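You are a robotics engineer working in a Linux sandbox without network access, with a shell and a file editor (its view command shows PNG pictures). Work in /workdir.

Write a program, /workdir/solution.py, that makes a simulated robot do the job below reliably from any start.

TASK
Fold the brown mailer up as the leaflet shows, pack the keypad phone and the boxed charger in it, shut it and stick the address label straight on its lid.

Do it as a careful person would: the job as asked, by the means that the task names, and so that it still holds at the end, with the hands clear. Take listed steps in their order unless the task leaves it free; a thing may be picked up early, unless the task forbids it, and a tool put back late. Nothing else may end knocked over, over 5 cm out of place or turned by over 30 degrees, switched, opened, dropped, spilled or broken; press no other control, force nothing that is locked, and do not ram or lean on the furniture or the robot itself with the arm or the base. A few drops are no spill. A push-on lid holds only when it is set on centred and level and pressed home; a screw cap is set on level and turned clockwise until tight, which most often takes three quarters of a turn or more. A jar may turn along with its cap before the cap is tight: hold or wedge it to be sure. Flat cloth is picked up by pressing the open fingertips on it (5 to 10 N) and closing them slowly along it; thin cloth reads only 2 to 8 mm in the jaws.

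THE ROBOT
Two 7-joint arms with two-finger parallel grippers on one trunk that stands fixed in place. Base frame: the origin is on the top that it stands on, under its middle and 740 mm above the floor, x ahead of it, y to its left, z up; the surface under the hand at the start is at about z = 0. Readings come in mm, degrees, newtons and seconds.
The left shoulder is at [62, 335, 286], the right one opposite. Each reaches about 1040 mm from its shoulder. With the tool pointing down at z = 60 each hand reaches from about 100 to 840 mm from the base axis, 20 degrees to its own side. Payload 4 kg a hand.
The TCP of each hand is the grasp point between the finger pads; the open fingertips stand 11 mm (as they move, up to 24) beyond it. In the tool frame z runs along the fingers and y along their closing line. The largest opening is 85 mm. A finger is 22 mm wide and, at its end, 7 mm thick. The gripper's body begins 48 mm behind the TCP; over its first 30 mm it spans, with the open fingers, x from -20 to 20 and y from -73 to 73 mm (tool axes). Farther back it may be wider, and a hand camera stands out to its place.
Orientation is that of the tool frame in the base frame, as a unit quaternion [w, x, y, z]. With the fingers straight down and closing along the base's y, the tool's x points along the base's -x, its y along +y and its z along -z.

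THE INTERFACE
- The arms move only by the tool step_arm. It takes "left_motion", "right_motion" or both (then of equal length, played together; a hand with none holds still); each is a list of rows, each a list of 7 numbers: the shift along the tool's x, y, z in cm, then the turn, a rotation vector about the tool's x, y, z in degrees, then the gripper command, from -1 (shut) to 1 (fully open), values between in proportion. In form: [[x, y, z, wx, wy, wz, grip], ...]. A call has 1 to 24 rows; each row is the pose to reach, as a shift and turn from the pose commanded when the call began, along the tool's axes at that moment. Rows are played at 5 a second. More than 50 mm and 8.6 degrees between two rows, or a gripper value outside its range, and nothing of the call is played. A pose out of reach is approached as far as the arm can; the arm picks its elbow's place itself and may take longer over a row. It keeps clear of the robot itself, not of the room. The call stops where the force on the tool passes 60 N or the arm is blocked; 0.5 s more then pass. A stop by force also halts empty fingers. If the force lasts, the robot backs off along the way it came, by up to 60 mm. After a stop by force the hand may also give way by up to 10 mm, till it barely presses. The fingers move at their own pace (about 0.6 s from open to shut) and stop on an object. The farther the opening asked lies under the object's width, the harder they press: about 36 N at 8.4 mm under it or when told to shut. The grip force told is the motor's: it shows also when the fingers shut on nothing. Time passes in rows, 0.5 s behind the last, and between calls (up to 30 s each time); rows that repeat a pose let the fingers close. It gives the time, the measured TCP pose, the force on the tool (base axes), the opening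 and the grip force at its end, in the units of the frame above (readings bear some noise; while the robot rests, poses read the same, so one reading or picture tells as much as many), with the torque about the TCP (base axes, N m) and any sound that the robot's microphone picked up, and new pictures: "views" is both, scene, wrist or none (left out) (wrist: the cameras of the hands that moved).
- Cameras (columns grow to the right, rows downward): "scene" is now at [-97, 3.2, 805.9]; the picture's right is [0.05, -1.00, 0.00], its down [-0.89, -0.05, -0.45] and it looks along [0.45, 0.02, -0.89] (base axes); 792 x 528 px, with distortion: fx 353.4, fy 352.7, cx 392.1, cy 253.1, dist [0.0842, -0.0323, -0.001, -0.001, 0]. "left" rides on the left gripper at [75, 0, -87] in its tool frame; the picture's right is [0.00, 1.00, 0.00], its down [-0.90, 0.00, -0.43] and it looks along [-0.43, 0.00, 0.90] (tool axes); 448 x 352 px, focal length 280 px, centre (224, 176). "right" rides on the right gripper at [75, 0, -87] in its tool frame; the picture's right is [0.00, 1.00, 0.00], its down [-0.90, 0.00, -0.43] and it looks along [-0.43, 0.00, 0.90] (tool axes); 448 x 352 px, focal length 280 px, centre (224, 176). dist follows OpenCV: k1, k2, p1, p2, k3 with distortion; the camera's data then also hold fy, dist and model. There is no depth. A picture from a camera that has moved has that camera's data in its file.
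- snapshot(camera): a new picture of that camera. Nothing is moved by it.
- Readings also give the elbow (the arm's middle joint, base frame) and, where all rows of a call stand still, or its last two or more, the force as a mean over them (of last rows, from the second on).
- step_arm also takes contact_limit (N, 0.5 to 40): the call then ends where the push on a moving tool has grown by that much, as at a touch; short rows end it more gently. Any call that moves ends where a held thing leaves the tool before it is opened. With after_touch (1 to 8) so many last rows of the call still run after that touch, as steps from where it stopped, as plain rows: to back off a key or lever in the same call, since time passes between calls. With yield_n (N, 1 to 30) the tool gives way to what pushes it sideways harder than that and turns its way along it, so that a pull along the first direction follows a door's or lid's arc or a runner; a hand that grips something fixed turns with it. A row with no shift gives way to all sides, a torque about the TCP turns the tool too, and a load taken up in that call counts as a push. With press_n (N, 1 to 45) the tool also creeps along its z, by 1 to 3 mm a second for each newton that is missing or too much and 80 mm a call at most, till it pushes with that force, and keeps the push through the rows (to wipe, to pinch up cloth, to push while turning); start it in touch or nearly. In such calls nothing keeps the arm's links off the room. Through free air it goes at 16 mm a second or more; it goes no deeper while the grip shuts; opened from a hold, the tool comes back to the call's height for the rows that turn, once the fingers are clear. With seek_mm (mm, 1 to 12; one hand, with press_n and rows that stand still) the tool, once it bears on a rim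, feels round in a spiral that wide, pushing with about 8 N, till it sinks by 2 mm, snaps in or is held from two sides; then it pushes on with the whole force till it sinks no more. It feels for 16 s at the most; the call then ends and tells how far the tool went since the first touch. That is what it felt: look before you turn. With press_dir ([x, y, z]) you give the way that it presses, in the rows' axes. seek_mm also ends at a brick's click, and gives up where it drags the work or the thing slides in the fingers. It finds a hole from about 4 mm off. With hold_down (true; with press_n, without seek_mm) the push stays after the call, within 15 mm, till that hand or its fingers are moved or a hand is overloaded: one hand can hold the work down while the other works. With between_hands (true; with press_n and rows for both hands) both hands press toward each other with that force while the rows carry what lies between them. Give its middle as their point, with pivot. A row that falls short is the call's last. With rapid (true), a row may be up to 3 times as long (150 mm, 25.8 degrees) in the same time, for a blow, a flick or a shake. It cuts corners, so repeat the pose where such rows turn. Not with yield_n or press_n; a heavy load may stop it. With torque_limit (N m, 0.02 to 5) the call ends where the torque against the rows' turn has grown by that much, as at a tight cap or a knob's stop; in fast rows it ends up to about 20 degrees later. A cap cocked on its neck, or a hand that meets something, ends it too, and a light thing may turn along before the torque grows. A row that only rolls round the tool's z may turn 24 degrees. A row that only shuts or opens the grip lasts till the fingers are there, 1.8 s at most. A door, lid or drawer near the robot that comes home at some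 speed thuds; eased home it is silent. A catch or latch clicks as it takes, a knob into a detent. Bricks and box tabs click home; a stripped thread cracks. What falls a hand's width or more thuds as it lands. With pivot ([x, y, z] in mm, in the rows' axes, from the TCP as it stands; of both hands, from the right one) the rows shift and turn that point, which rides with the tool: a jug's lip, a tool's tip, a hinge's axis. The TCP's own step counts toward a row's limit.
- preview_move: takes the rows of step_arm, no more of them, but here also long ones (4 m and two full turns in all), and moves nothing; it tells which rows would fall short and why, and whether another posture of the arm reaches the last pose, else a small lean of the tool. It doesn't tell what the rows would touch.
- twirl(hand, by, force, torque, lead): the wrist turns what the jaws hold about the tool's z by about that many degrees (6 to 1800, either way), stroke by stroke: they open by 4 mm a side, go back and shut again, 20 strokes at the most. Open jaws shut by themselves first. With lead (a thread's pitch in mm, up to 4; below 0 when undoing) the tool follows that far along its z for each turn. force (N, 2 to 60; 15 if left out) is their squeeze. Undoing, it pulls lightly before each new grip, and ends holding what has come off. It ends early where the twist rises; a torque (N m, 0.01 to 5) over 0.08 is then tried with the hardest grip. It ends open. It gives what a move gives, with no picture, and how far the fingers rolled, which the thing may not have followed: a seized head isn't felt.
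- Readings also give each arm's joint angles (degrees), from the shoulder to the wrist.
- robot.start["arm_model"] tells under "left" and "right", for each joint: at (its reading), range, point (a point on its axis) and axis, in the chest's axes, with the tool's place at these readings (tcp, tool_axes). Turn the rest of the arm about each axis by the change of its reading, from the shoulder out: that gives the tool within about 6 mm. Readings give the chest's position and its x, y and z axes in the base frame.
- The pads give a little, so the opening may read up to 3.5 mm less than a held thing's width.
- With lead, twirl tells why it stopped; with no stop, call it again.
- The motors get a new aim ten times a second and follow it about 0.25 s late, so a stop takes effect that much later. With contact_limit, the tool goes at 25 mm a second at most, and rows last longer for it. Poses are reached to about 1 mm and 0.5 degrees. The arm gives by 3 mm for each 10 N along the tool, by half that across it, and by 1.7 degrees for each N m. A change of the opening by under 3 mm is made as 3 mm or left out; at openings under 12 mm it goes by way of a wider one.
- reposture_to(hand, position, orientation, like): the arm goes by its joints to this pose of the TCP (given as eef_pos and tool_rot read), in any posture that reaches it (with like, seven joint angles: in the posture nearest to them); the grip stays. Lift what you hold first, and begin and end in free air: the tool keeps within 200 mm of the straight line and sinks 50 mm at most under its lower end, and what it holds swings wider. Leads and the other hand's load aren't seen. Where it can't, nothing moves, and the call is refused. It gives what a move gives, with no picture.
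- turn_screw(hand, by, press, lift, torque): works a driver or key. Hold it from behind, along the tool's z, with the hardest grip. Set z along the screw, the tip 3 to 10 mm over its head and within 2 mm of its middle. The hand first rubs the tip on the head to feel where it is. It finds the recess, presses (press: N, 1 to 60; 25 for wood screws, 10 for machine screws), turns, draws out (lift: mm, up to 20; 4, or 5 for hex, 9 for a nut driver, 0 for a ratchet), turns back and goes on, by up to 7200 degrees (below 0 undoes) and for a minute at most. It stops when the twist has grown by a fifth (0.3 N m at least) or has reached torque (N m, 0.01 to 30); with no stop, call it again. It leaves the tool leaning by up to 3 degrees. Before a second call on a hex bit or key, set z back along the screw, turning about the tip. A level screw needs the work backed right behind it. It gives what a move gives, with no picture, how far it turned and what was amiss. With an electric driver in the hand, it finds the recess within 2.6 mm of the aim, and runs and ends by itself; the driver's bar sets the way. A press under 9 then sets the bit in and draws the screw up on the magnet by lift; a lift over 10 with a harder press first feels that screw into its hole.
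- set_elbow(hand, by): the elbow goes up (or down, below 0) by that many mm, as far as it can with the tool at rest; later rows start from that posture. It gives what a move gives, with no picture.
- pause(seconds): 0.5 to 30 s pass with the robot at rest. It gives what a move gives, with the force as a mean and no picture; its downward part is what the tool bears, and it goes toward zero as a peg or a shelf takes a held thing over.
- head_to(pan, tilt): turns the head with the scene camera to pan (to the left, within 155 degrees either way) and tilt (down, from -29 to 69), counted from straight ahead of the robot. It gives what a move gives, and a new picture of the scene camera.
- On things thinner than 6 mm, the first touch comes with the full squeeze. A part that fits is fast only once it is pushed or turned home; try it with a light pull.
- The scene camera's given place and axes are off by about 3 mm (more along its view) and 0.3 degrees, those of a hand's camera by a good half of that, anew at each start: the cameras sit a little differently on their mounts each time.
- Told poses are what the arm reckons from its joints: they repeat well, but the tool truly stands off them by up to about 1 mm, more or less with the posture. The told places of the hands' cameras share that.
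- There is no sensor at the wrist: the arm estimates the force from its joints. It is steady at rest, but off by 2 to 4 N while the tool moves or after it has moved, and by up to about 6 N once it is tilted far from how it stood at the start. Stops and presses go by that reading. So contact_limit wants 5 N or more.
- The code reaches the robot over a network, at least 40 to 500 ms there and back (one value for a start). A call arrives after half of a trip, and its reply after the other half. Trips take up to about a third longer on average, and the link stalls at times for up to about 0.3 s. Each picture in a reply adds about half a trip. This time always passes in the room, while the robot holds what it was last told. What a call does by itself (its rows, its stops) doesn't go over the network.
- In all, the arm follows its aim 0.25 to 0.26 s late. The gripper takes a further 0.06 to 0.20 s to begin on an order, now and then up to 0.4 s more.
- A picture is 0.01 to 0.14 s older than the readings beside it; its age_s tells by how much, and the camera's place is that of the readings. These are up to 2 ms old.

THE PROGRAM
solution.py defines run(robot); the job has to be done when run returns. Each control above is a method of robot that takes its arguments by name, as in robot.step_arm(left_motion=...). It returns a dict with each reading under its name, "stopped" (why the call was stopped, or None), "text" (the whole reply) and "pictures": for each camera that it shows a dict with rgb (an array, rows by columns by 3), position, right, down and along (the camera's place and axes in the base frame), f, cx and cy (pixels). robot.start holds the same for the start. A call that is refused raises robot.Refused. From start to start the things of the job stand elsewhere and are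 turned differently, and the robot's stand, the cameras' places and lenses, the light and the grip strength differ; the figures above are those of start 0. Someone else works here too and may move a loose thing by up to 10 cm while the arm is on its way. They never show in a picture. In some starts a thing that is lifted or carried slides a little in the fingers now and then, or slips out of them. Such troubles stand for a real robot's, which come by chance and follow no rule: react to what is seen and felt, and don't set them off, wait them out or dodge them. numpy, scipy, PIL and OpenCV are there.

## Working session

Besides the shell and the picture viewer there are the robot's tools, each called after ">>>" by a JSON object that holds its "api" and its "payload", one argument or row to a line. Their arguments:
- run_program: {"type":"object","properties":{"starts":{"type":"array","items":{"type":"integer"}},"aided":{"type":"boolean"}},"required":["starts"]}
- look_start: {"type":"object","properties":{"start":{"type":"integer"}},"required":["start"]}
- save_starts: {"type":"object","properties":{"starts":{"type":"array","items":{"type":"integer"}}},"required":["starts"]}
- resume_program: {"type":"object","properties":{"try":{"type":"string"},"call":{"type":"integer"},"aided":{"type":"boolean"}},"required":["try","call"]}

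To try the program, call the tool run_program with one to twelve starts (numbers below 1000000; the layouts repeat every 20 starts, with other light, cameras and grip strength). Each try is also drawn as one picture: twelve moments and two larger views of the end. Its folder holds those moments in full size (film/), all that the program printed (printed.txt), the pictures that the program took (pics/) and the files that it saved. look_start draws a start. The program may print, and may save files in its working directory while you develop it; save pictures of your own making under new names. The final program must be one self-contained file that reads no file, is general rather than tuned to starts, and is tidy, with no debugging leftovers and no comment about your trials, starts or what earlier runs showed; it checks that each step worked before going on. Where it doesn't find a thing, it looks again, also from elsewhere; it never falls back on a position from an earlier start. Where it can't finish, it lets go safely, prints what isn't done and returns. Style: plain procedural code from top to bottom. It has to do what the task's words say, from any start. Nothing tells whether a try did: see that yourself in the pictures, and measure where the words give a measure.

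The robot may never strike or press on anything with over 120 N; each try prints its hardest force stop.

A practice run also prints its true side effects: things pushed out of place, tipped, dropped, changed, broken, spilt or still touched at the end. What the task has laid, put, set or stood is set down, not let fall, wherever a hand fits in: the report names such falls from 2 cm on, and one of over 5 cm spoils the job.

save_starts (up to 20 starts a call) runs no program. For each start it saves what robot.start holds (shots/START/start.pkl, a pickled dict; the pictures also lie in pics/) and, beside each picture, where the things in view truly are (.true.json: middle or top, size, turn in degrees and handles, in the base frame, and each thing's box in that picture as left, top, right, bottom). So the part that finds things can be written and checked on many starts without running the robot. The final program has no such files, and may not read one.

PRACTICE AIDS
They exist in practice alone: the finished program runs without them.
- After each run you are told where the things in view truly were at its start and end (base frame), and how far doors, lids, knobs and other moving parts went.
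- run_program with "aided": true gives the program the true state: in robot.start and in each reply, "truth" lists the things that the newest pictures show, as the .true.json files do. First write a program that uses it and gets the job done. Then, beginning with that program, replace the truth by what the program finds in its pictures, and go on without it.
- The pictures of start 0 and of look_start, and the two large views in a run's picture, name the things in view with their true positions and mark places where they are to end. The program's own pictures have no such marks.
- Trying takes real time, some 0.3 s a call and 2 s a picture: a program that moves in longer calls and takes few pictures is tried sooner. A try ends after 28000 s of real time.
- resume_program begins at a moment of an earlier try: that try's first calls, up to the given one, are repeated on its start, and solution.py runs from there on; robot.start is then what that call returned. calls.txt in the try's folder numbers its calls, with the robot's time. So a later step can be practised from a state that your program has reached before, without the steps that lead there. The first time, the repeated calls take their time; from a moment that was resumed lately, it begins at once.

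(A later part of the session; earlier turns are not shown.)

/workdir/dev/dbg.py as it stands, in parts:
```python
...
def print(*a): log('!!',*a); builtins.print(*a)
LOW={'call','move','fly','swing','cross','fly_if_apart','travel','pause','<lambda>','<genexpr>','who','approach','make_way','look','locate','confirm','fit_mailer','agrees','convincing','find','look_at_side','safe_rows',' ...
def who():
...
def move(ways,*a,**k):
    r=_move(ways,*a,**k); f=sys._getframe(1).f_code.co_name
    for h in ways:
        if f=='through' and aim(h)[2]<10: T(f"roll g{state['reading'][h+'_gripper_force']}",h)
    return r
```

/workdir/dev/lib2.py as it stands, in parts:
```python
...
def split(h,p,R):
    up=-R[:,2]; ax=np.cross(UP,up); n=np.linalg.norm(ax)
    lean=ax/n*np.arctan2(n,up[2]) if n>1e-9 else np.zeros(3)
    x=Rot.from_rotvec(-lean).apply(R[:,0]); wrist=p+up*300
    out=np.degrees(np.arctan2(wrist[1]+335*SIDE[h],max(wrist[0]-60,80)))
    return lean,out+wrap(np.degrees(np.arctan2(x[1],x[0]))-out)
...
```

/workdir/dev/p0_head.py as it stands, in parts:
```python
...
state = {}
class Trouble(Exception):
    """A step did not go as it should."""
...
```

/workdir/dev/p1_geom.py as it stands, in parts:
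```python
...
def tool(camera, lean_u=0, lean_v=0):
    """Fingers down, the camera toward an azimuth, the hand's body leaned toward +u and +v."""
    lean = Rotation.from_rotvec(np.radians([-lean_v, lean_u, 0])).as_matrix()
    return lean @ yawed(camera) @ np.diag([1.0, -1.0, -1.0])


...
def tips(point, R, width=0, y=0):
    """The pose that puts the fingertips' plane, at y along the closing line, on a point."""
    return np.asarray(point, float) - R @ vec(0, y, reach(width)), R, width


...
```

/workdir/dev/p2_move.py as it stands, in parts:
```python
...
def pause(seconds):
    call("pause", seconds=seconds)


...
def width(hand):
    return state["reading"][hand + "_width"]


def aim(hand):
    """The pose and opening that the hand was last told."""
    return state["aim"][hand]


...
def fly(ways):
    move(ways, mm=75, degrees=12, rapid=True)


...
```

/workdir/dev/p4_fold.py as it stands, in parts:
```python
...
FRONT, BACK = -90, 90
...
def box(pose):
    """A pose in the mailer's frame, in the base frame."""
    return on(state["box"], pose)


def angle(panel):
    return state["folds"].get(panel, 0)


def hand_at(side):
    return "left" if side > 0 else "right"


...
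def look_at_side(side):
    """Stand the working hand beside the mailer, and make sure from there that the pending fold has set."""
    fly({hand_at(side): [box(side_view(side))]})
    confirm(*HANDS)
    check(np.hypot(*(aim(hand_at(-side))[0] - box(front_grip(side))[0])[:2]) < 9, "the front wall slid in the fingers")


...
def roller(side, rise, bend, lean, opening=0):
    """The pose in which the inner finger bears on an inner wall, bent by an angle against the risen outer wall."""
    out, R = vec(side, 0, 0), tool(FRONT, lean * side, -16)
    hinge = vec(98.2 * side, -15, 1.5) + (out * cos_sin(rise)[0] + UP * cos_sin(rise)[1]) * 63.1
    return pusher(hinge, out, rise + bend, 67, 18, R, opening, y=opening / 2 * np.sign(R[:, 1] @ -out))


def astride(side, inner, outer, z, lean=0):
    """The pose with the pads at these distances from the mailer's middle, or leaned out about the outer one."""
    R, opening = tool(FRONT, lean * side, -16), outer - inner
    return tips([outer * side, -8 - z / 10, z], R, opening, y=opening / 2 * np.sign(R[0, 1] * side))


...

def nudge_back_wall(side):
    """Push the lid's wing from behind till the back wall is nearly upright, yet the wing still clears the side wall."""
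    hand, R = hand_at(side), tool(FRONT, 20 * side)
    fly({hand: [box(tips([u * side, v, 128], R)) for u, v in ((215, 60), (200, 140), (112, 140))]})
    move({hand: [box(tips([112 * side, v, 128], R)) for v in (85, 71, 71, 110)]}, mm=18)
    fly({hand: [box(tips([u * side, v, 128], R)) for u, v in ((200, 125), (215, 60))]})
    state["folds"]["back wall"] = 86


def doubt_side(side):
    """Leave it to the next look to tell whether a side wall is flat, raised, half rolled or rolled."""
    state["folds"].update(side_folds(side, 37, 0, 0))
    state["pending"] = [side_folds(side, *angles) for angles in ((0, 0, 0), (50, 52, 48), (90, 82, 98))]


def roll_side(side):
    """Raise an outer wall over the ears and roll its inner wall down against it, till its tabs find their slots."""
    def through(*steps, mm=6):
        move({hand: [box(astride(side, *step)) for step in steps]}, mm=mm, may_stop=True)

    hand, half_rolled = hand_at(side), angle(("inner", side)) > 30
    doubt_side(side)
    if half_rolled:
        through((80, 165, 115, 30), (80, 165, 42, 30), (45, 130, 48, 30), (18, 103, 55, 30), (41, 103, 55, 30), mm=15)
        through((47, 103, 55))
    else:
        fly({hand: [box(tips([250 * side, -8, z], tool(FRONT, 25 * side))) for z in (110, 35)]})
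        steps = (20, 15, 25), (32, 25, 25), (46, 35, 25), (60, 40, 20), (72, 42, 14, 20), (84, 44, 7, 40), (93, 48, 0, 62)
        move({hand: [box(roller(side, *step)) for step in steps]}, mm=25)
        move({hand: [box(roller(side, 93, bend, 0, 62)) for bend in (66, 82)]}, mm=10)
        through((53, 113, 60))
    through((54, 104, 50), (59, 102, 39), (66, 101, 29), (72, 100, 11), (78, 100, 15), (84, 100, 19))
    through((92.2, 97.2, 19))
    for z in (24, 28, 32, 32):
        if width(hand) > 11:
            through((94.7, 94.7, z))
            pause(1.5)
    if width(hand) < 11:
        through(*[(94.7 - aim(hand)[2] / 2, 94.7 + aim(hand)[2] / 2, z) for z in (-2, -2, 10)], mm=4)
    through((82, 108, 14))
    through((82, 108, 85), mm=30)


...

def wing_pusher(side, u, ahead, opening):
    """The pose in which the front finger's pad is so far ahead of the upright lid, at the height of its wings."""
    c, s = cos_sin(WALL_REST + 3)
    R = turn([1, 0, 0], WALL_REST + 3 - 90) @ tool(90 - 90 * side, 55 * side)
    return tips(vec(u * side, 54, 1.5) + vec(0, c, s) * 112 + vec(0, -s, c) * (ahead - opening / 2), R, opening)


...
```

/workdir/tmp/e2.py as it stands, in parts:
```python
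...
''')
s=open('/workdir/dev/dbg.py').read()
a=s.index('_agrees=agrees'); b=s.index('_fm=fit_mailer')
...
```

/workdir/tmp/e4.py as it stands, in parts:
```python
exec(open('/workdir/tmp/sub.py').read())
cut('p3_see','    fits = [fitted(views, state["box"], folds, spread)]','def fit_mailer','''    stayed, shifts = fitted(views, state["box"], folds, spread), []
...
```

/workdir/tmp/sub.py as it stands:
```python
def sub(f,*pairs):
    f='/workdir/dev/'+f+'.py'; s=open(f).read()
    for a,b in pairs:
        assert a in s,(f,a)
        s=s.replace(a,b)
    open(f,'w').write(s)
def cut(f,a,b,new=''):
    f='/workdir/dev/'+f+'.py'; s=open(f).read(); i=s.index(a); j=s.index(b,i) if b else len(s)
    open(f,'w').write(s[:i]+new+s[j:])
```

```bash
cd /workdir; grep -E 'roll_side|^T|lock_side|^!!|nudge' runs/066_start305/log.txt | cut -c1-190 | sed -n '1,60p' | grep -v 'out of reach'; echo; echo 309; grep -B7 -A3 -E 'passed its limit|stood on edge' runs/066_start309/log.txt | cut -c1-200; echo 319; grep -B6 -A1 'Trying again: stopped' runs/066_start319/log.txt | cut -c1-170
```

```text
m224 nudge_back_wall t430 R[-211 43 118] F[-0 0 -1] w0.0 e49
m225 nudge_back_wall t432 R~[-211 44 118] F[ 0 1 -2] w0.0 e7
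m226 nudge_back_wall t433 R[-112 141 127] F[0 1 0] w0.0 e23
m227 nudge_back_wall t436 R[-112 110 128] F[ 1 1 -0] w0.0 e22
m228 nudge_back_wall t438 R[-215 60 129] F[-1 2 -0] w0.0 e18
m229 roll_side t439 R[-250 -7 35] F[-0 1 0] w0.0 e34
m230 roll_side t442 R[-92 -16 104] F[-1 0 1] w62.1 e5
m231 roll_side t444 R[-77 -15 74] F[0 1 2] w62.1 e6
m232 roll_side t446 R[-83 -15 61] F[2 0 2] w59.7 e6
m233 roll_side t449 R[-94 -10 18] F[-2 2 -3] w12.7 e6
m234 roll_side t451
m235 roll_side t454
m236 roll_side t456
m237 roll_side t458
m238 roll_side t459 R[-95 -10 14] F[ 0 -0 -0] w25.7 e7
m239 roll_side t460 R[-96 -17 85] F[ 2 1 -1] w25.7 e7
m240 lock_side t461 R[-130 -9 88] F[ 1 1 -0] w17.6 e5
m241 lock_side t462 R[-165 -1 93] F[ 0 1 -1] w9.2 e9
m242 lock_side t463 R[-200 8 100] F[ 0 0 -1] w0.0 e17
L245 lock_side [506. 28. 91.] err[0.5 0.8 0.2] 176:82 179:100 205:80 249:4 V-0.35 V0.79 V1.00 A0.97 FW91 TF84 BW86 RBE-16 LBE90 LFE90 LOW91 LWT82/70 LIW98/109
m246 lock_side t469 R[-96 -15 72] F[ 1 1 -0] w0.0 e6
m247 lock_side t471 R[-94 -16 69] F[-1 3 26] w0.0 e6
m248 lock_side t472 R[-95 -18 95] F[ 2 0 -2] w0.0 e7
m249 lock_side t473 R[-95 -16 73] F[1 1 0] w0.0 e6
m250 lock_side t475 R[-94 -15 70] F[-5 9 39] w0.0 e8
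m251 lock_side t477 R[-95 -18 96] F[-0 0 -2] w0.0 e7
!! Trying again: the side wall's tabs did not click home
m277 nudge_back_wall t518 R[-209 42 117] F[-0 0 -0] w0.0 e43
m278 nudge_back_wall t520 R~[-210 43 117] F[-0 0 -1] w0.0 e8
m279 nudge_back_wall t522 R[-113 140 128] F[ 0 0 -1] w0.0 e24
m280 nudge_back_wall t524 R[-112 109 128] F[ 2 -0 0] w0.0 e24
m281 nudge_back_wall t526 R[-214 61 128] F[ 0 -0 -1] w0.0 e19
m282 lock_side t529 R[-95 -16 73] F[ 1 1 -1] w0.0 e5
m283 lock_side t531 R[-94 -16 70] F[-2 6 28] w0.0 e5
m284 lock_side t532 R[-95 -17 95] F[ 1 1 -1] w0.0 e5
m285 lock_side t533 R[-95 -15 74] F[1 0 0] w0.0 e4
m286 lock_side t535 R[-93 -16 69] F[-2 6 37] w0.0 e4
m287 lock_side t536 R[-95 -18 95] F[ 0 0 -2] w0.0 e4
!! Trying again: the side wall's tabs did not click home
m313 nudge_back_wall t576 R[-210 44 118] F[ 1 -1 0] w0.0 e34
m314 nudge_back_wall t577 R[-112 141 129] F[-0 1 -1] w0.0 e46
m315 nudge_back_wall t579 R~[-113 140 128] F[ 1 1 -0] w0.0 e10
m316 nudge_back_wall t582 R[-112 110 129] F[ 1 1 -0] w0.0 e9
m317 nudge_back_wall t584 R[-214 60 129] F[1 1 0] w0.0 e1
m318 lock_side t586 R[-96 -15 73] F[ 2 1 -0] w0.0 e20
m319 lock_side t588 R[-93 -16 70] F[-2 6 26] w0.0 e20
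m320 lock_side t589 R[-95 -18 95] F[ 1 -0 -1] w0.0 e20
m321 lock_side t590 R[-95 -16 73] F[ 1 -0 -0] w0.0 e20
m322 lock_side t592 R[-93 -16 69] F[-2 8 36] w0.0 e23
m323 lock_side t593 R[-96 -17 95] F[ 2 1 -2] w0.0 e21
!! Stopped: the side wall's tabs did not click home. Not done: folding one side, folding the other side, placing the mailer, packing the phone, packing the charger, shutting the lid, laying 

309
m91 >raise_lid t162 R[ -0 -11 103] F[0 1 0] w0.0 e7
m92 >raise_lid t167 L~[ -0 227 103] F[-0 -1 0] w0.0 e6
m93 >raise_lid t168 L[ -1 227 97] F[-1 -1 1] w38.1 e6 R[ -1 -12 18] F[ 0 -0 0] w0.0 e7
L96 raise_lid [ 334. -131. -10.] err[-0.2 2.6 0.1] 162:13 A0.98 FW80 TF83
m97 hold t169 R[ 0 -11 3] F[-3 -2 28] w0.0 e5
m98 pinch t171 L[ 0 221 29] F[-0 0 -0] w38.1 e6
m99 pinch t172 L[ 0 221 28] F[-0 -0 -1] w2.8 e6
!! m99 pinch ['stopped in row 1 (right hand): the force on the tool passed its limit at 60 N (the readings are from after the stop); the commanded pose is now the me']
!! Trying again: stopped in row 1 (right hand): the force on the tool passed its limit at 60 N (the readings are from after the stop); the commanded pose is now the measured one
m100 withdraw t173 L[ 0 221 28] F[-0 -0 -1] w16.8 e6
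m101 withdraw t175 L[ 0 220 103] F[-2 -1 -1] w16.8 e6
m102 withdraw t175 R[ 0 -12 3] F[ 2 -0 1] w0.0 e5
--
m362 >fold_wing t597 R[-95 -18 204] F[ 0 -0 0] w0.0 e13
m363 >fold_wing t600 R~[-175 93 226] F[-1 -2 0] w0.0 e6
m364 >fold_wing t601 R[-175 93 109] F[-1 -0 1] w0.0 e26
m365 fold_wing t606 R[-60 59 112] F[-7 -2 -3] w40.2 e58
m366 fold_wing t607 R[-60 62 112] F[-8 -0 1] w32.5 e57
m367 fold_wing t611
m368 fold_wing t613 R[-176 62 114] F[-0 -2 1] w56.3 e28
!! Trying again: the wing stood on edge between the fingers
m369 withdraw t614 R[-178 62 115] F[-0 -2 1] w70.3 e28
m370 withdraw t615 R[-240 68 158] F[ 0 -1 -1] w70.3 e11
m371 withdraw t618 L^[ 33 -53 20] F[ 2 -1 7] w2.8 e92 q5-121
319
m465 >pick t967 L~[541 89 214] F[-1 0 1] w38.0 e1
m466 >pick t969 L[540 89 109] F[-0 1 1] w64.0 e2
F467 pick phone [309. 540. 0.] 0.46 81:1 err[-0.8 -1.2 0.3]
m468 pick t971 L[540 70 48] F[-1 1 -0] w64.0 e4
m469 pick t974 L[541 70 15] F[-3 0 1] w64.4 e1
!! m469 pick ["stopped in row 5 (left hand): the force on the tool changed by as much as was asked; the commanded pose now lies on the row's line, as far along as th"]
!! Trying again: stopped in row 5 (left hand): the force on the tool changed by as much as was asked; the commanded pose now lies on the row's line, as far along as the t
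m470 withdraw t975 L[541 70 19] F[1 0 0] w78.4 e3
```

```bash
cd /workdir && for r in runs/066_*; do echo "== $r"; grep -E '^T|heard|Trying' $r/log.txt | sed -E 's/ (FW|BW|TF|RBE|LBE|LFE|RFE|LLW|RLW)-?[0-9]+//g; s/err.*//; s/^!! m[0-9]+ //' | cut -c1-70 | tr '\n' ';'; echo; done
```

```text
== runs/066_start247
T255 roll g11.0 LOW90 LWT70 LIW110 ;roll_side ['heard: click, click'];T257 roll g11.3 LOW90 LWT81 LIW99 ;!! Trying again: the fold did not set;T410 roll g1.3 ROW85 RWT51 RIW54 LOW90 LWT90 LIW89 ;T412 roll g0.0 ROW87 RWT55 RIW57 LOW90 LWT90 ;T415 roll g15.7 ROW90 RWT71 RIW109 LOW90 LWT90 ;roll_side ['heard: click, click'];T417 roll g11.5 ROW90 RWT82 RIW98 LOW90 LWT90 ;
== runs/066_start292
!! Trying again: the fold did not set;T314 roll g0.2 LOW85 LWT51 LIW55 ;T316 roll g0.3 LOW87 LWT55 LIW58 ;T319 roll g16.2 LOW90 LWT69 LIW111 ;roll_side ['heard: click, click'];T321 roll g10.9 LOW90 LWT82 LIW98 ;T442 roll g0.7 ROW85 RWT93 RIW12 LOW90 LWT88 LIW91 ;T445 roll g12.8 ROW90 RWT70 RIW110 LOW90 LWT88 LIW91 ;roll_side ['heard: click, click'];T447 roll g12.5 ROW90 RWT81 RIW100 LOW90 LWT88 LIW91 ;
== runs/066_start296
T230 roll g14.7 LOW90 LWT71 LIW109 ;roll_side ['heard: click, click'];T232 roll g12.7 LOW90 LWT82 LIW98 ;!! Trying again: the fold did not set;T399 roll g0.2 ROW86 RWT51 RIW55 LOW90 LWT90 LIW89 ;T401 roll g0.0 ROW86 RWT55 RIW58 LOW90 LWT90 LIW89 ;T405 roll g13.4 ROW90 RWT78 RIW102 LOW90 LWT90 ;roll_side ['heard: click, click'];T407 roll g12.0 ROW90 RWT82 RIW98 LOW90 LWT90 ;
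== runs/066_start300
T280 roll g16.7 LOW90 LWT69 LIW111 ;roll_side ['heard: click, click'];T282 roll g11.3 LOW90 LWT81 LIW99 ;!! Trying again: the fold did not set;T439 roll g0.2 ROW86 RWT51 RIW54 LOW90 LWT87 LIW92 ;T441 roll g0.3 ROW88 RWT54 RIW57 LOW90 LWT87 LIW92 ;T445 roll g16.4 ROW90 RWT70 RIW110 LOW90 LWT87 LIW92 ;roll_side ['heard: click, click'];T447 roll g12.5 ROW90 RWT83 RIW97 LOW90 LWT87 LIW92 ;
== runs/066_start301
T264 roll g16.8 LOW90 LWT70 LIW110 ;roll_side ['heard: click, click'];T266 roll g16.4 LOW90 LWT80 LIW100 ;lock_side ['heard: click, click'];
== runs/066_start305
!! Trying again: the side wall's tabs did not click home;!! Trying again: the side wall's tabs did not click home;
== runs/066_start306
!! Trying again: the fold did not set;T283 roll g0.3 LOW86 LWT51 LIW57 ;T285 roll g0.2 LOW88 LWT54 LIW59 ;T288 roll g26.8 LOW90 LWT70 LIW111 ;roll_side ['heard: click, click'];T290 roll g18.5 LOW90 LWT83 LIW97 ;T407 roll g0.4 ROW85 RWT94 RIW11 LOW90 LWT88 ;T410 roll g25.0 ROW90 RWT71 RIW109 LOW90 LWT88 ;roll_side ['heard: click, click'];T412 roll g24.6 ROW90 RWT81 RIW100 LOW90 LWT88 ;
== runs/066_start309
!! Trying again: stopped in row 1 (right hand): the force on the tool ;!! Trying again: the fold did not set;T340 roll g0.6 LOW87 LWT52 LIW55 ;T342 roll g0.4 LOW88 LWT55 LIW57 ;T347 roll g20.6 LOW90 LWT70 LIW110 ;roll_side ['heard: click, click'];T349 roll g17.6 LOW90 LWT80 LIW100 ;!! Trying again: the wing stood on edge between the fingers;T519 roll g0.5 ROW84 RWT93 RIW12 LOW90 LWT92 LIW87 ;T522 roll g20.8 ROW90 RWT71 RIW109 LOW90 LWT92 LIW87 ;roll_side ['heard: click, click'];T524 roll g17.1 ROW90 RWT83 RIW98 LOW90 LWT92 LIW87 ;
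== runs/066_start310
T227 roll g20.4 LOW90 LWT69 LIW111 ;roll_side ['heard: click, click'];T229 roll g14.6 LOW90 LWT81 LIW99 ;!! Trying again: the fold did not set;T390 roll g0.5 ROW87 RWT52 RIW56 LOW90 LWT87 LIW92 ;T392 roll g0.3 ROW87 RWT54 RIW58 LOW90 LWT87 LIW92 ;T396 roll g22.5 ROW90 RWT70 RIW110 LOW90 LWT87 LIW92 ;roll_side ['heard: click, click'];T398 roll g15.5 ROW90 RWT81 RIW100 LOW90 LWT87 LIW92 ;
== runs/066_start313
!! Trying again: the fold did not set;T311 roll g0.2 LOW87 LWT53 LIW54 ;T313 roll g0.8 LOW88 LWT56 LIW55 ;T316 roll g11.9 LOW90 LWT69 LIW111 ;roll_side ['heard: click, click'];T318 roll g12.2 LOW90 LWT80 LIW100 ;T427 roll g0.7 ROW84 RWT93 RIW13 LOW90 LWT92 LIW87 ;T430 roll g10.9 ROW90 RWT71 RIW109 LOW90 LWT92 LIW87 ;roll_side ['heard: click, click'];T432 roll g11.7 ROW90 RWT80 RIW100 LOW90 LWT92 LIW87 ;
== runs/066_start314
!! Trying again: the fold did not set;T281 roll g0.8 LOW85 LWT51 LIW56 ;T283 roll g0.2 LOW87 LWT54 LIW59 ;T286 roll g17.0 LOW90 LWT69 LIW111 ;roll_side ['heard: click, click'];T288 roll g16.6 LOW90 LWT81 LIW100 ;T407 roll g0.9 ROW84 RWT92 RIW13 LOW90 LWT87 LIW93 ;T410 roll g28.0 ROW90 RWT69 RIW111 LOW90 LWT87 LIW93 ;roll_side ['heard: click, click'];T412 roll g20.1 ROW90 RWT82 RIW99 LOW90 LWT87 LIW93 ;
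== runs/066_start319
!! Trying again: the fold did not set;T288 roll g0.9 LOW88 LWT51 LIW55 ;T290 roll g1.2 LOW89 LWT54 LIW57 ;T293 roll g14.6 LOW90 LWT71 LIW109 ;roll_side ['heard: click, click'];T295 roll g12.1 LOW90 LWT82 LIW99 ;T405 roll g0.8 ROW85 RWT93 RIW12 LOW90 LWT92 LIW88 ;T408 roll g15.0 ROW90 RWT70 RIW110 LOW90 LWT92 LIW88 ;roll_side ['heard: click, click'];T410 roll g11.8 ROW90 RWT83 RIW98 LOW90 LWT92 LIW88 ;!! Trying again: stopped in row 5 (left hand): the force on the tool c;
```

```bash
cd /workdir && grep -A16 'Trying again: stopped' runs/066_start319/log.txt | grep -E '^(F|L)' | cut -c1-120; grep -A16 'Trying again: stopped' runs/066_start309/log.txt | cut -c1-150; grep -E '^(9[6-9]|100)\b' runs/066_start309/calls.txt | cut -c1-250; grep -A28 'stood on edge' runs/066_start309/log.txt | cut -c1-210 | tail -24; grep -B12 'stood on edge' runs/066_start309/log.txt | grep ^L
```

```text
L478 recover [409. 1. 91.] err[-2.2 0.6 0.9] 356:1 A0.95 FW91 TF84 BW90 RBE90 LBE90 LFE90 LOW91 LWT82/91 LIW98/88 LLW96 
F481 seek phone None 0.16 5:0 None
F486 seek phone None 0.21 26:0 None
F490 seek phone [351. 583. 179.] 0.43 52:0 err[ 1. -3.4 0.1]
F493 pick phone [349. 586. -1.] 0.47 82:0 err[-0.6 -0.4 -0.1]
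!! Trying again: stopped in row 1 (right hand): the force on the tool passed its limit at 60 N (the readings are from after the stop); the commanded p
m100 withdraw t173 L[ 0 221 28] F[-0 -0 -1] w16.8 e6
m101 withdraw t175 L[ 0 220 103] F[-2 -1 -1] w16.8 e6
m102 withdraw t175 R[ 0 -12 3] F[ 2 -0 1] w0.0 e5
m103 withdraw t177 R[ 0 -12 78] F[-0 0 -1] w0.0 e9
m104 >rest t178 R[ -0 -12 103] F[ 0 -1 0] w0.0 e8
m105 >rest t179 L[-17 312 188] F[-0 -1 -0] w16.8 e2
m106 >rest t180 L[-26 358 231] F[-0 -1 0] w16.8 e2
m107 >rest t181 R[ 51 -86 231] F[ 1 -0 -0] w0.0 e1
m108 >rest t182 L[-26 357 231] F[-0 -1 -0] w0.0 e2
L111 recover [ 335. -129. -10.] err[1. 2.7 0.1] 316:7 A0.97 FW79 TF84
m112 >raise_lid t184 R[ -1 -13 102] F[ 0 -0 0] w0.0 e5
m113 >raise_lid t185 L[ -9 270 146] F[-0 0 -0] w0.0 e5
m114 >raise_lid t186 L[ 0 227 102] F[-1 -0 0] w0.0 e8
m115 >raise_lid t186 L[ -0 227 97] F[-1 1 0] w38.1 e8 R[ -1 -12 17] F[-1 0 0] w0.0 e4
L118 raise_lid [ 334. -130. -10.] err[0.3 2.4 0.2] 166:11 A0.98 FW79 TF84
m119 hold t188 R[ 0 -12 3] F[-2 -5 29] w0.0 e3
96 167.9 s snapshot
97 169.4 s step_arm
98 171.2 s step_arm
99 172.3 s step_arm
100 173.3 s step_arm
m372 withdraw t620 L[ 33 -53 20] F[0 1 1] w16.8 e90 q5-120
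m373 withdraw t620 L^[ 33 -53 20] F[0 1 1] w16.8 e90 q5-120
!! m373 withdraw ['left hand out of reach, approached as far as the arm can: row 1']
m374 withdraw t622 L[ 59 -78 89] F[-0 0 0] w16.8 e143 q5-66
m375 >rest t625 L^[ 58 -77 89] F[-0 -0 0] w16.8 e54
!! m375 >rest ['left hand out of reach, approached as far as the arm can: row 1']
m376 >rest t626 L[ 58 -78 204] F[-0 1 -0] w16.8 e13 R[-239 68 230] F[ 1 -1 1] w70.3 e9
m377 >rest t631 L~[ 67 -77 230] F[-1 1 -1] w16.8 e7
m378 >rest t634 R~[-351 87 239] F[ 1 -1 -0] w70.3 e9
m379 >rest t636 L[ 67 -77 231] F[-1 1 -0] w0.0 e7 R[-351 87 231] F[ 1 -1 -0] w0.0 e9
L382 recover [332. 144. 105.] err[ 0.1 -0.5 0.3] 326:29 A0.94 FW90 TF82/72 BW89 RBE-21 LBE90 LFE90 LOW92 LWT82/92 LIW98/87 ?LLW=49
m383 >pick t643 L[104 -77 221] F[-0 1 0] w0.0 e15
m384 >pick t644 L[140 -96 212] F[ 0 0 -0] w0.0 e28
m385 >pick t644 L[ 176 -117 203] F[-1 1 -2] w0.0 e33
m386 >pick t646 L~[ 175 -116 203] F[-0 1 -1] w0.0 e9
m387 >pick t647 L[ 175 -118 104] F[ 1 0 -1] w61.2 e9
F388 pick charger [371. 362. 330.] 0.50 48:0 err[1. 1.6 0. ]
m389 pick t648 L[ 190 -104 48] F[-1 0 -2] w61.2 e7
m390 pick t650 L[200 -95 9] F[-0 0 -1] w61.2 e2
m391 pick t652 L[199 -95 10] F[ 0 0 -1] w43.8 e3
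m392 pick t653 L[200 -95 40] F[ 0 0 -1] w43.8 e3
m393 >park t654 R[-509 142 231] F[-0 -1 1] w0.0 e7
m394 >put t655 L[200 -95 220] F[-1 0 -2] w43.8 e6
m395 >put t657 L[ 74 -24 220] F[-0 -0 -1] w43.8 e15
L358 lock_side [323. 134. 111.] err[ 0.9 -0.1 0.4] 198:76 194:95 201:75 273:2 V-0.39 V0.80 V0.98 A0.97 FW91 TF82 BW86 RBE-21 LBE90 LFE90 LOW90 LWT82 LIW98
```

```bash
cd /workdir && python - <<'E'
exec(open('/workdir/tmp/sub.py').read())
cut('p4_fold','def roll_side(side):','def wing_pusher(','''def straddle(side, *steps, mm=6):
    move({hand_at(side): [box(astride(side, *step)) for step in steps]}, mm=mm, may_stop=True)


def roll_side(side):
    """Raise an outer wall over the ears and roll its inner wall down, till both stand between the fingers."""
    hand, risen, bent = hand_at(side), angle(("outer", side)), angle(("inner", side))
    doubt_side(side)
    if risen > 75:
        return straddle(side, (76, 108, 100), (76, 108, 15), mm=15)
    if bent > 30:
        straddle(side, (80, 165, 115, 30), (80, 165, 42, 30), (45, 130, 48, 30), (18, 103, 55, 30), (41, 103, 55, 30), mm=15)
        straddle(side, (47, 103, 55))
    else:
        fly({hand: [box(tips([250 * side, -8, z], tool(FRONT, 25 * side))) for z in (110, 35)]})
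        steps = (20, 15, 25), (32, 25, 25), (46, 35, 25), (60, 40, 20), (72, 42, 14, 20), (84, 44, 7, 40), (93, 48, 0, 62)
        move({hand: [box(roller(side, *step)) for step in steps]}, mm=25)
        move({hand: [box(roller(side, 93, bend, 0, 62)) for bend in (66, 82)]}, mm=10)
        straddle(side, (53, 113, 60))
    straddle(side, (54, 104, 50), (59, 102, 39), (66, 101, 29), (72, 100, 11), (78, 100, 15), (84, 100, 19))


def lock_side(side):
    """Squeeze a rolled side wall till its tabs stand over their slots, and push it down till they click home."""
    hand, tabs_home = hand_at(side), 2 * len(state["locked"])
    straddle(side, (92.2, 97.2, 19))
    for z in (24, 28, 32, 32):
        if width(hand) > 11:
            straddle(side, (94.7, 94.7, z))
            pause(1.5)
    if width(hand) < 11:
        straddle(side, *[(94.7 - aim(hand)[2] / 2, 94.7 + aim(hand)[2] / 2, z) for z in (-2, -2, 10)], mm=4)
    straddle(side, (82, 108, 14))
    straddle(side, (82, 108, 85), mm=30)
    look_at_side(side)
    for depth in (53, 47):
        if depth == 53 or state["clicks"] < tabs_home + 2:
            move({hand: [box(astride(side, 95, 95, z)) for z in (95, 73)]})
            move({hand: [box(astride(side, 95, 95, depth))]}, mm=5)
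            move({hand: [box(astride(side, 95, 95, 95))]}, mm=20)
    if state["clicks"] <= tabs_home:
        doubt_side(side)
        raise Trouble("the side wall's tabs did not click home")
    state["locked"].append(side)
    state["folds"].update({"front wall": 90, "back wall": 88})


''')
sub('p4_fold',('''            nudge_back_wall(side)
        lock_side(side)''','''            nudge_back_wall(side)
        roll_side(side)
        lock_side(side)'''))
s=open('/workdir/dev/dbg.py').read().replace("'through'","'straddle'"); open('/workdir/dev/dbg.py','w').write(s)
E
cat dev/p[0-8]_*.py > /tmp/final.py; python - <<'E'
import ast,re,collections
src=open('/tmp/final.py').read(); t=ast.parse(src)
names=collections.Counter(n.id for n in ast.walk(t) if isinstance(n,ast.Name) and isinstance(n.ctx,ast.Load))
for n in t.body:
    if isinstance(n,(ast.FunctionDef,ast.ClassDef)) and names[n.name]==0: print('unused',n.name)
    if isinstance(n,ast.Assign):
        for x in ast.walk(n.targets[0]):
            if isinstance(x,ast.Name) and names[x.id]==0: print('unused',x.id)
for f in ast.walk(t):
    if isinstance(f,ast.FunctionDef):
        st={n.id for n in ast.walk(f) if isinstance(n,ast.Name) and isinstance(n.ctx,ast.Store)}|{a.arg for a in f.args.args}
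        ld={n.id for n in ast.walk(f) if isinstance(n,ast.Name) and isinstance(n.ctx,ast.Load)}
        if st-ld-{'_'}: print(f.name,st-ld-{'_'})
print(len(src.split('\n')),max(map(len,src.split('\n'))),sum(len(l)>125 for l in src.split('\n')))
E
cat runs/066_*/printed.txt | sort | uniq -c; cat tmp/dryall.sh
```

```text
unused run
1835 135 17
     11 Done.
      1 Stopped: the side wall's tabs did not click home. Not done: folding one side, folding the other side, placing the mailer, packing the phone, packing the charger, shutting the lid, laying the label, pressing the label, clearing the hands.
      1 Trying again: stopped in row 1 (right hand): the force on the tool passed its limit at 60 N (the readings are from after the stop); the commanded pose is now the measured one
      1 Trying again: stopped in row 5 (left hand): the force on the tool changed by as much as was asked; the commanded pose now lies on the row's line, as far along as the tool got
     10 Trying again: the fold did not set
      2 Trying again: the side wall's tabs did not click home
      1 Trying again: the wing stood on edge between the fingers
cd /workdir; A=(); B=(); i=0; for s in ${@:-0 1 2 3 4 5 6 7 8 9 10 11 12 13 14 15 16 17 18 19}; do if ((i++%2)); then A+=($s); else B+=($s); fi; done
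export OMP_NUM_THREADS=1 OPENBLAS_NUM_THREADS=1
(python tmp/dry.py ${A[@]} > tmp/o0 2>&1 & python tmp/dry.py ${B[@]} > tmp/o1 2>&1; wait); cat tmp/o0 tmp/o1 | sed -E 's/\[ +/[/g; s/\.( |\])/\1/g; s/  +/ /g' | sort -n
```

```bash
cd /workdir && cat dev/p[0-8]_*.py > solution.py && cp solution.py tmp/final_v1.py && python -c "
import importlib.util as u; s=u.spec_from_file_location('s','solution.py'); m=u.module_from_spec(s); s.loader.exec_module(m); print(m.TRIES,len(m.STEPS))"; ls dev
```

```text
5 14
dbg.py
drv.py
e1.py
e10.py
e11.py
e12.py
e13.py
e14.py
e15.py
e16.py
e17.py
e18.py
e19.py
e2.py
e20.py
e21.py
e22.py
e23.py
e24.py
e25.py
e26.py
e27.py
e3.py
e4.py
e5.py
e6.py
e7.py
e8.py
e9.py
fake.py
fold.py
kin.py
lay.py
lg.sh
lib.py
lib2.py
mk.sh
mont.py
p0_head.py
p1_geom.py
p2_move.py
p3_see.py
p4_fold.py
p5_pack.py
p6_label.py
p7_run.py
pr.sh
prn.sh
rect.py
res.py
res2.py
upto.sh
x1.py
x2.py
x3.py
```

>>> {"api": "run_program", "payload": {
  "starts": [1000,1001,1002,1003,1004,1005,1006,1007,1008,1009,1010,1011]
}}

```text
start 1000: the program ran to its end; ended at 1097 s after 624 calls; force stops 0; side effects: none; picture: runs/067_start1000/film.png
truly, at the start (base frame, mm): brown mailer middle [214.0, 145.0, 2.0], turned -125.0 degrees; keypad phone middle [553.0, 226.0, 8.0], turned -118.0 degrees; brown mailer inside top [218.0, 143.0, 3.0], turned -125.0 degrees; boxed charger middle [470.0, 371.0, 12.0], turned -157.0 degrees; address label middle [132.0, -198.0, 75.0], turned -117.0 degrees; brown mailer lid middle [352.0, 47.0, 2.0], turned to -0.0 degrees (shut 90.0, open 0.0); brown mailer tuck flap middle [418.0, 0.0, 2.0], turned to -0.0 degrees (shut 90.0, open 0.0); brown mailer left lid wing middle [416.0, 136.0, 2.0], turned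 to 0.0 degrees (shut 90.0, open 0.0); brown mailer back wall middle [284.0, 95.0, 2.0], turned to -0.0 degrees (shut 90.0, open 0.0); brown mailer left inner wall middle [330.0, 307.0, 2.0], turned to 0.0 degrees (shut 90.0, open 0.0); brown mailer right lid wing middle [289.0, -43.0, 2.0], turned to 0.0 degrees (shut 90.0, open 0.0); brown mailer left back ear middle [352.0, 193.0, 2.0], turned to 0.0 degrees (shut 90.0, open 0.0); brown mailer left wall top middle [310.0, 279.0, 2.0], turned to 0.0 degrees (shut 90.0, open 0.0); brown mailer right back ear middle [214.0, 0.0, 2.0], turned to 0.0 degrees (shut 90.0, open 0.0); brown mailer left outer wall middle [290.0, 251.0, 2.0], turned to -0.0 degrees (shut 90.0, open 0.0); brown mailer left front ear middle [215.0, 291.0, 2.0], turned to -0.0 degrees (shut 90.0, open 0.0)
truly, at the end (base frame, mm): address label middle [363.0, 55.0, 64.0], turned -91.0 degrees; brown mailer right wall top middle [365.0, 143.0, 64.0], turned to 91.5 degrees (shut 90.0, open 0.0); brown mailer right lid wing middle [364.0, 132.0, 40.0], turned to 97.3 degrees (shut 90.0, open 0.0); brown mailer right outer wall middle [365.0, 146.0, 33.0], turned to 89.6 degrees (shut 90.0, open 0.0); brown mailer right inner wall middle [365.0, 139.0, 33.0], turned to 87.9 degrees (shut 90.0, open 0.0); brown mailer left wall top middle [361.0, -47.0, 65.0], turned to 85.6 degrees (shut 90.0, open 0.0); brown mailer lid middle [363.0, 48.0, 63.0], turned to 90.8 degrees (shut 90.0, open 0.0); brown mailer left outer wall middle [361.0, -51.0, 33.0], turned to 89.6 degrees (shut 90.0, open 0.0); brown mailer left inner wall middle [361.0, -43.0, 34.0], turned to 93.8 degrees (shut 90.0, open 0.0); brown mailer left lid wing middle [361.0, -37.0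, 40.0], turned to 95.3 degrees (shut 90.0, open 0.0); brown mailer tuck flap middle [415.0, 47.0, 33.0], turned to 88.9 degrees (shut 90.0, open 0.0); brown mailer front wall middle [418.0, 47.0, 33.0], turned to 89.2 degrees (shut 90.0, open 0.0); brown mailer back wall middle [310.0, 49.0, 33.0], turned to 91.2 degrees (shut 90.0, open 0.0); label feeder middle [165.0, -215.0, 38.0], turned -117.0 degrees; leaflet middle [746.0, 123.0, 133.0], turned -135.0 degrees
truly, parts that move: brown mailer lid turns from 90 (shut) to 0 (open) degrees: -0 at the start, -52.3 to 91.5 on the way, 90.8 at the end; brown mailer tuck flap turns from 90 (shut) to 0 (open) degrees: -0 at the start, -0 to 140.4 on the way, 88.9 at the end; brown mailer left lid wing turns from 90 (shut) to 0 (open) degrees: 0 at the start, -0.2 to 165 on the way, 95.3 at the end; brown mailer back wall turns from 90 (shut) to 0 (open) degrees: -0 at the start, -0 to 154.4 on the way, 91.2 at the end; brown mailer left inner wall turns from 90 (shut) to 0 (open) degrees: 0 at the start, 0 to 110.9 on the way, 93.8 at the end; brown mailer right lid wing turns from 90 (shut) to 0 (open) degrees: 0 at the start, 0 to 168.2 on the way, 97.3 at the end; brown mailer left back ear turns from 90 (shut) to 0 (open) degrees: 0 at the start, -25.8 to 159.2 on the way, 89.5 at the end; brown mailer left wall top turns from 90 (shut) to 0 (open) degrees: 0 at the start, 0 to 92.7 on the way, 85.6 at the end
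Trying again: the side wall's tabs did not click home
Done.

start 1001: the program ran to its end; ended at 1105 s after 562 calls; force stops 0; side effects: none; picture: runs/067_start1001/film.png
truly, at the start (base frame, mm): brown mailer middle [349.0, 45.0, 2.0], turned 157.0 degrees; keypad phone middle [338.0, 489.0, 8.0], turned 8.0 degrees; brown mailer inside top [347.0, 42.0, 3.0], turned 157.0 degrees; boxed charger middle [409.0, 345.0, 12.0], turned 83.0 degrees; address label middle [433.0, -237.0, 75.0], turned -90.0 degrees; leaflet middle [641.0, 465.0, 133.0], turned -90.0 degrees; brown mailer back wall middle [315.0, -33.0, 2.0], turned to -0.0 degrees (shut 90.0, open 0.0); brown mailer left outer wall middle [469.0, -6.0, 2.0], turned to -0.0 degrees (shut 90.0, open 0.0); brown mailer left back ear middle [425.0, -79.0, 2.0], turned to 0.0 degrees (shut 90.0, open 0.0); brown mailer front wall middle [382.0, 124.0, 2.0], turned to 0.0 degrees (shut 90.0, open 0.0); brown mailer left wall top middle [501.0, -19.0, 2.0], turned to 0.0 degrees (shut 90.0, open 0.0); brown mailer left front ear middle [491.0, 76.0, 2.0], turned to -0.0 degrees (shut 90.0, open 0.0); brown mailer lid middle [282.0, -110.0, 2.0], turned to -0.0 degrees (shut 90.0, open 0.0); brown mailer left lid wing middle [384.0, -154.0, 2.0], turned to 0.0 degrees (shut 90.0, open 0.0); brown mailer left inner wall middle [532.0, -33.0, 2.0], turned to 0.0 degrees (shut 90.0, open 0.0); brown mailer right back ear middle [207.0, 15.0, 2.0], turned to 0.0 degrees (shut 90.0, open 0.0)
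truly, at the end (base frame, mm): address label middle [359.0, 22.0, 65.0], turned -98.0 degrees; brown mailer right wall top middle [371.0, 106.0, 65.0], turned to 88.8 degrees (shut 90.0, open 0.0); brown mailer left wall top middle [346.0, -82.0, 65.0], turned to 86.4 degrees (shut 90.0, open 0.0); label feeder middle [470.0, -237.0, 38.0], turned -90.0 degrees; brown mailer right outer wall middle [372.0, 110.0, 33.0], turned to 89.6 degrees (shut 90.0, open 0.0); brown mailer right lid wing middle [369.0, 95.0, 40.0], turned to 99.4 degrees (shut 90.0, open 0.0); brown mailer right inner wall middle [371.0, 103.0, 34.0], turned to 90.6 degrees (shut 90.0, open 0.0); brown mailer left outer wall middle [345.0, -86.0, 33.0], turned to 89.6 degrees (shut 90.0, open 0.0); brown mailer left lid wing middle [347.0, -72.0, 40.0], turned to 95.3 degrees (shut 90.0, open 0.0); brown mailer left inner wall middle [346.0, -78.0, 34.0], turned to 93.0 degrees (shut 90.0, open 0.0); brown mailer lid middle [358.0, 12.0, 63.0], turned to 90.6 degrees (shut 90.0, open 0.0); brown mailer back wall middle [306.0, 19.0, 33.0], turned to 91.2 degrees (shut 90.0, open 0.0); brown mailer tuck flap middle [410.0, 5.0, 33.0], turned to 89.1 degrees (shut 90.0, open 0.0); brown mailer front wall middle [413.0, 5.0, 33.0], turned to 89.2 degrees (shut 90.0, open 0.0); leaflet middle [641.0, 465.0, 133.0], turned -90.0 degrees
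truly, parts that move: brown mailer back wall turns from 90 (shut) to 0 (open) degrees: -0 at the start, -0.1 to 153.5 on the way, 91.2 at the end; brown mailer left outer wall turns from 90 (shut) to 0 (open) degrees: -0 at the start, -0 to 90.4 on the way, 89.6 at the end; brown mailer left back ear turns from 90 (shut) to 0 (open) degrees: 0 at the start, -48.9 to 159.9 on the way, 89.5 at the end; brown mailer front wall turns from 90 (shut) to 0 (open) degrees: 0 at the start, 0 to 138.2 on the way, 89.2 at the end; brown mailer left wall top turns from 90 (shut) to 0 (open) degrees: 0 at the start, 0 to 92.6 on the way, 86.4 at the end; brown mailer left front ear turns from 90 (shut) to 0 (open) degrees: -0 at the start, -6.7 to 161.3 on the way, 89.5 at the end; brown mailer lid turns from 90 (shut) to 0 (open) degrees: -0 at the start, -52.5 to 91.5 on the way, 90.6 at the end; brown mailer left lid wing turns from 90 (shut) to 0 (open) degrees: 0 at the start, 0 to 163.6 on the way, 95.3 at the end
Trying again: the mailer is not where it was
Done.

start 1002: the program ran to its end; ended at 1235 s after 576 calls; force stops 1, the hardest at 60 N; side effects: none; picture: runs/067_start1002/film.png
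truly, at the start (base frame, mm): brown mailer middle [334.0, 13.0, 2.0], turned -115.0 degrees; keypad phone middle [135.0, 207.0, 8.0], turned -126.0 degrees; brown mailer inside top [337.0, 11.0, 3.0], turned -115.0 degrees; boxed charger middle [273.0, 341.0, 12.0], turned 20.0 degrees; address label middle [438.0, -312.0, 75.0], turned -64.0 degrees; leaflet middle [613.0, 396.0, 133.0], turned -93.0 degrees; brown mailer right lid wing middle [442.0, -158.0, 2.0], turned to 0.0 degrees (shut 90.0, open 0.0); label feeder middle [471.0, -295.0, 38.0], turned -64.0 degrees; brown mailer left inner wall middle [416.0, 194.0, 2.0], turned to 0.0 degrees (shut 90.0, open 0.0); brown mailer right back ear middle [361.0, -130.0, 2.0], turned to 0.0 degrees (shut 90.0, open 0.0); brown mailer lid middle [488.0, -57.0, 2.0], turned to -0.0 degrees (shut 90.0, open 0.0); brown mailer left wall top middle [402.0, 163.0, 2.0], turned to 0.0 degrees (shut 90.0, open 0.0); brown mailer back wall middle [411.0, -23.0, 2.0], turned to -0.0 degrees (shut 90.0, open 0.0); brown mailer tuck flap middle [561.0, -91.0, 2.0], turned to -0.0 degrees (shut 90.0, open 0.0); brown mailer left outer wall middle [388.0, 131.0, 2.0], turned to -0.0 degrees (shut 90.0, open 0.0); brown mailer right outer wall middle [279.0, -105.0, 2.0], turned to -0.0 degrees (shut 90.0, open 0.0)
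truly, at the end (base frame, mm): address label middle [358.0, 11.0, 64.0], turned 80.0 degrees; brown mailer right wall top middle [371.0, 98.0, 65.0], turned to 88.0 degrees (shut 90.0, open 0.0); brown mailer left wall top middle [340.0, -90.0, 65.0], turned to 84.3 degrees (shut 90.0, open 0.0); label feeder middle [471.0, -295.0, 38.0], turned -63.0 degrees; brown mailer right outer wall middle [372.0, 101.0, 33.0], turned to 89.6 degrees (shut 90.0, open 0.0); brown mailer right inner wall middle [370.0, 94.0, 34.0], turned to 91.4 degrees (shut 90.0, open 0.0); brown mailer left outer wall middle [339.0, -94.0, 33.0], turned to 89.6 degrees (shut 90.0, open 0.0); brown mailer left lid wing middle [341.0, -80.0, 39.0], turned to 95.3 degrees (shut 90.0, open 0.0); brown mailer lid middle [355.0, 4.0, 63.0], turned to 91.0 degrees (shut 90.0, open 0.0); brown mailer back wall middle [303.0, 12.0, 33.0], turned to 91.2 degrees (shut 90.0, open 0.0); brown mailer front wall middle [409.0, -5.0, 33.0], turned to 89.2 degrees (shut 90.0, open 0.0); brown mailer tuck flap middle [406.0, -5.0, 32.0], turned to 88.6 degrees (shut 90.0, open 0.0); leaflet middle [613.0, 396.0, 133.0], turned -93.0 degrees
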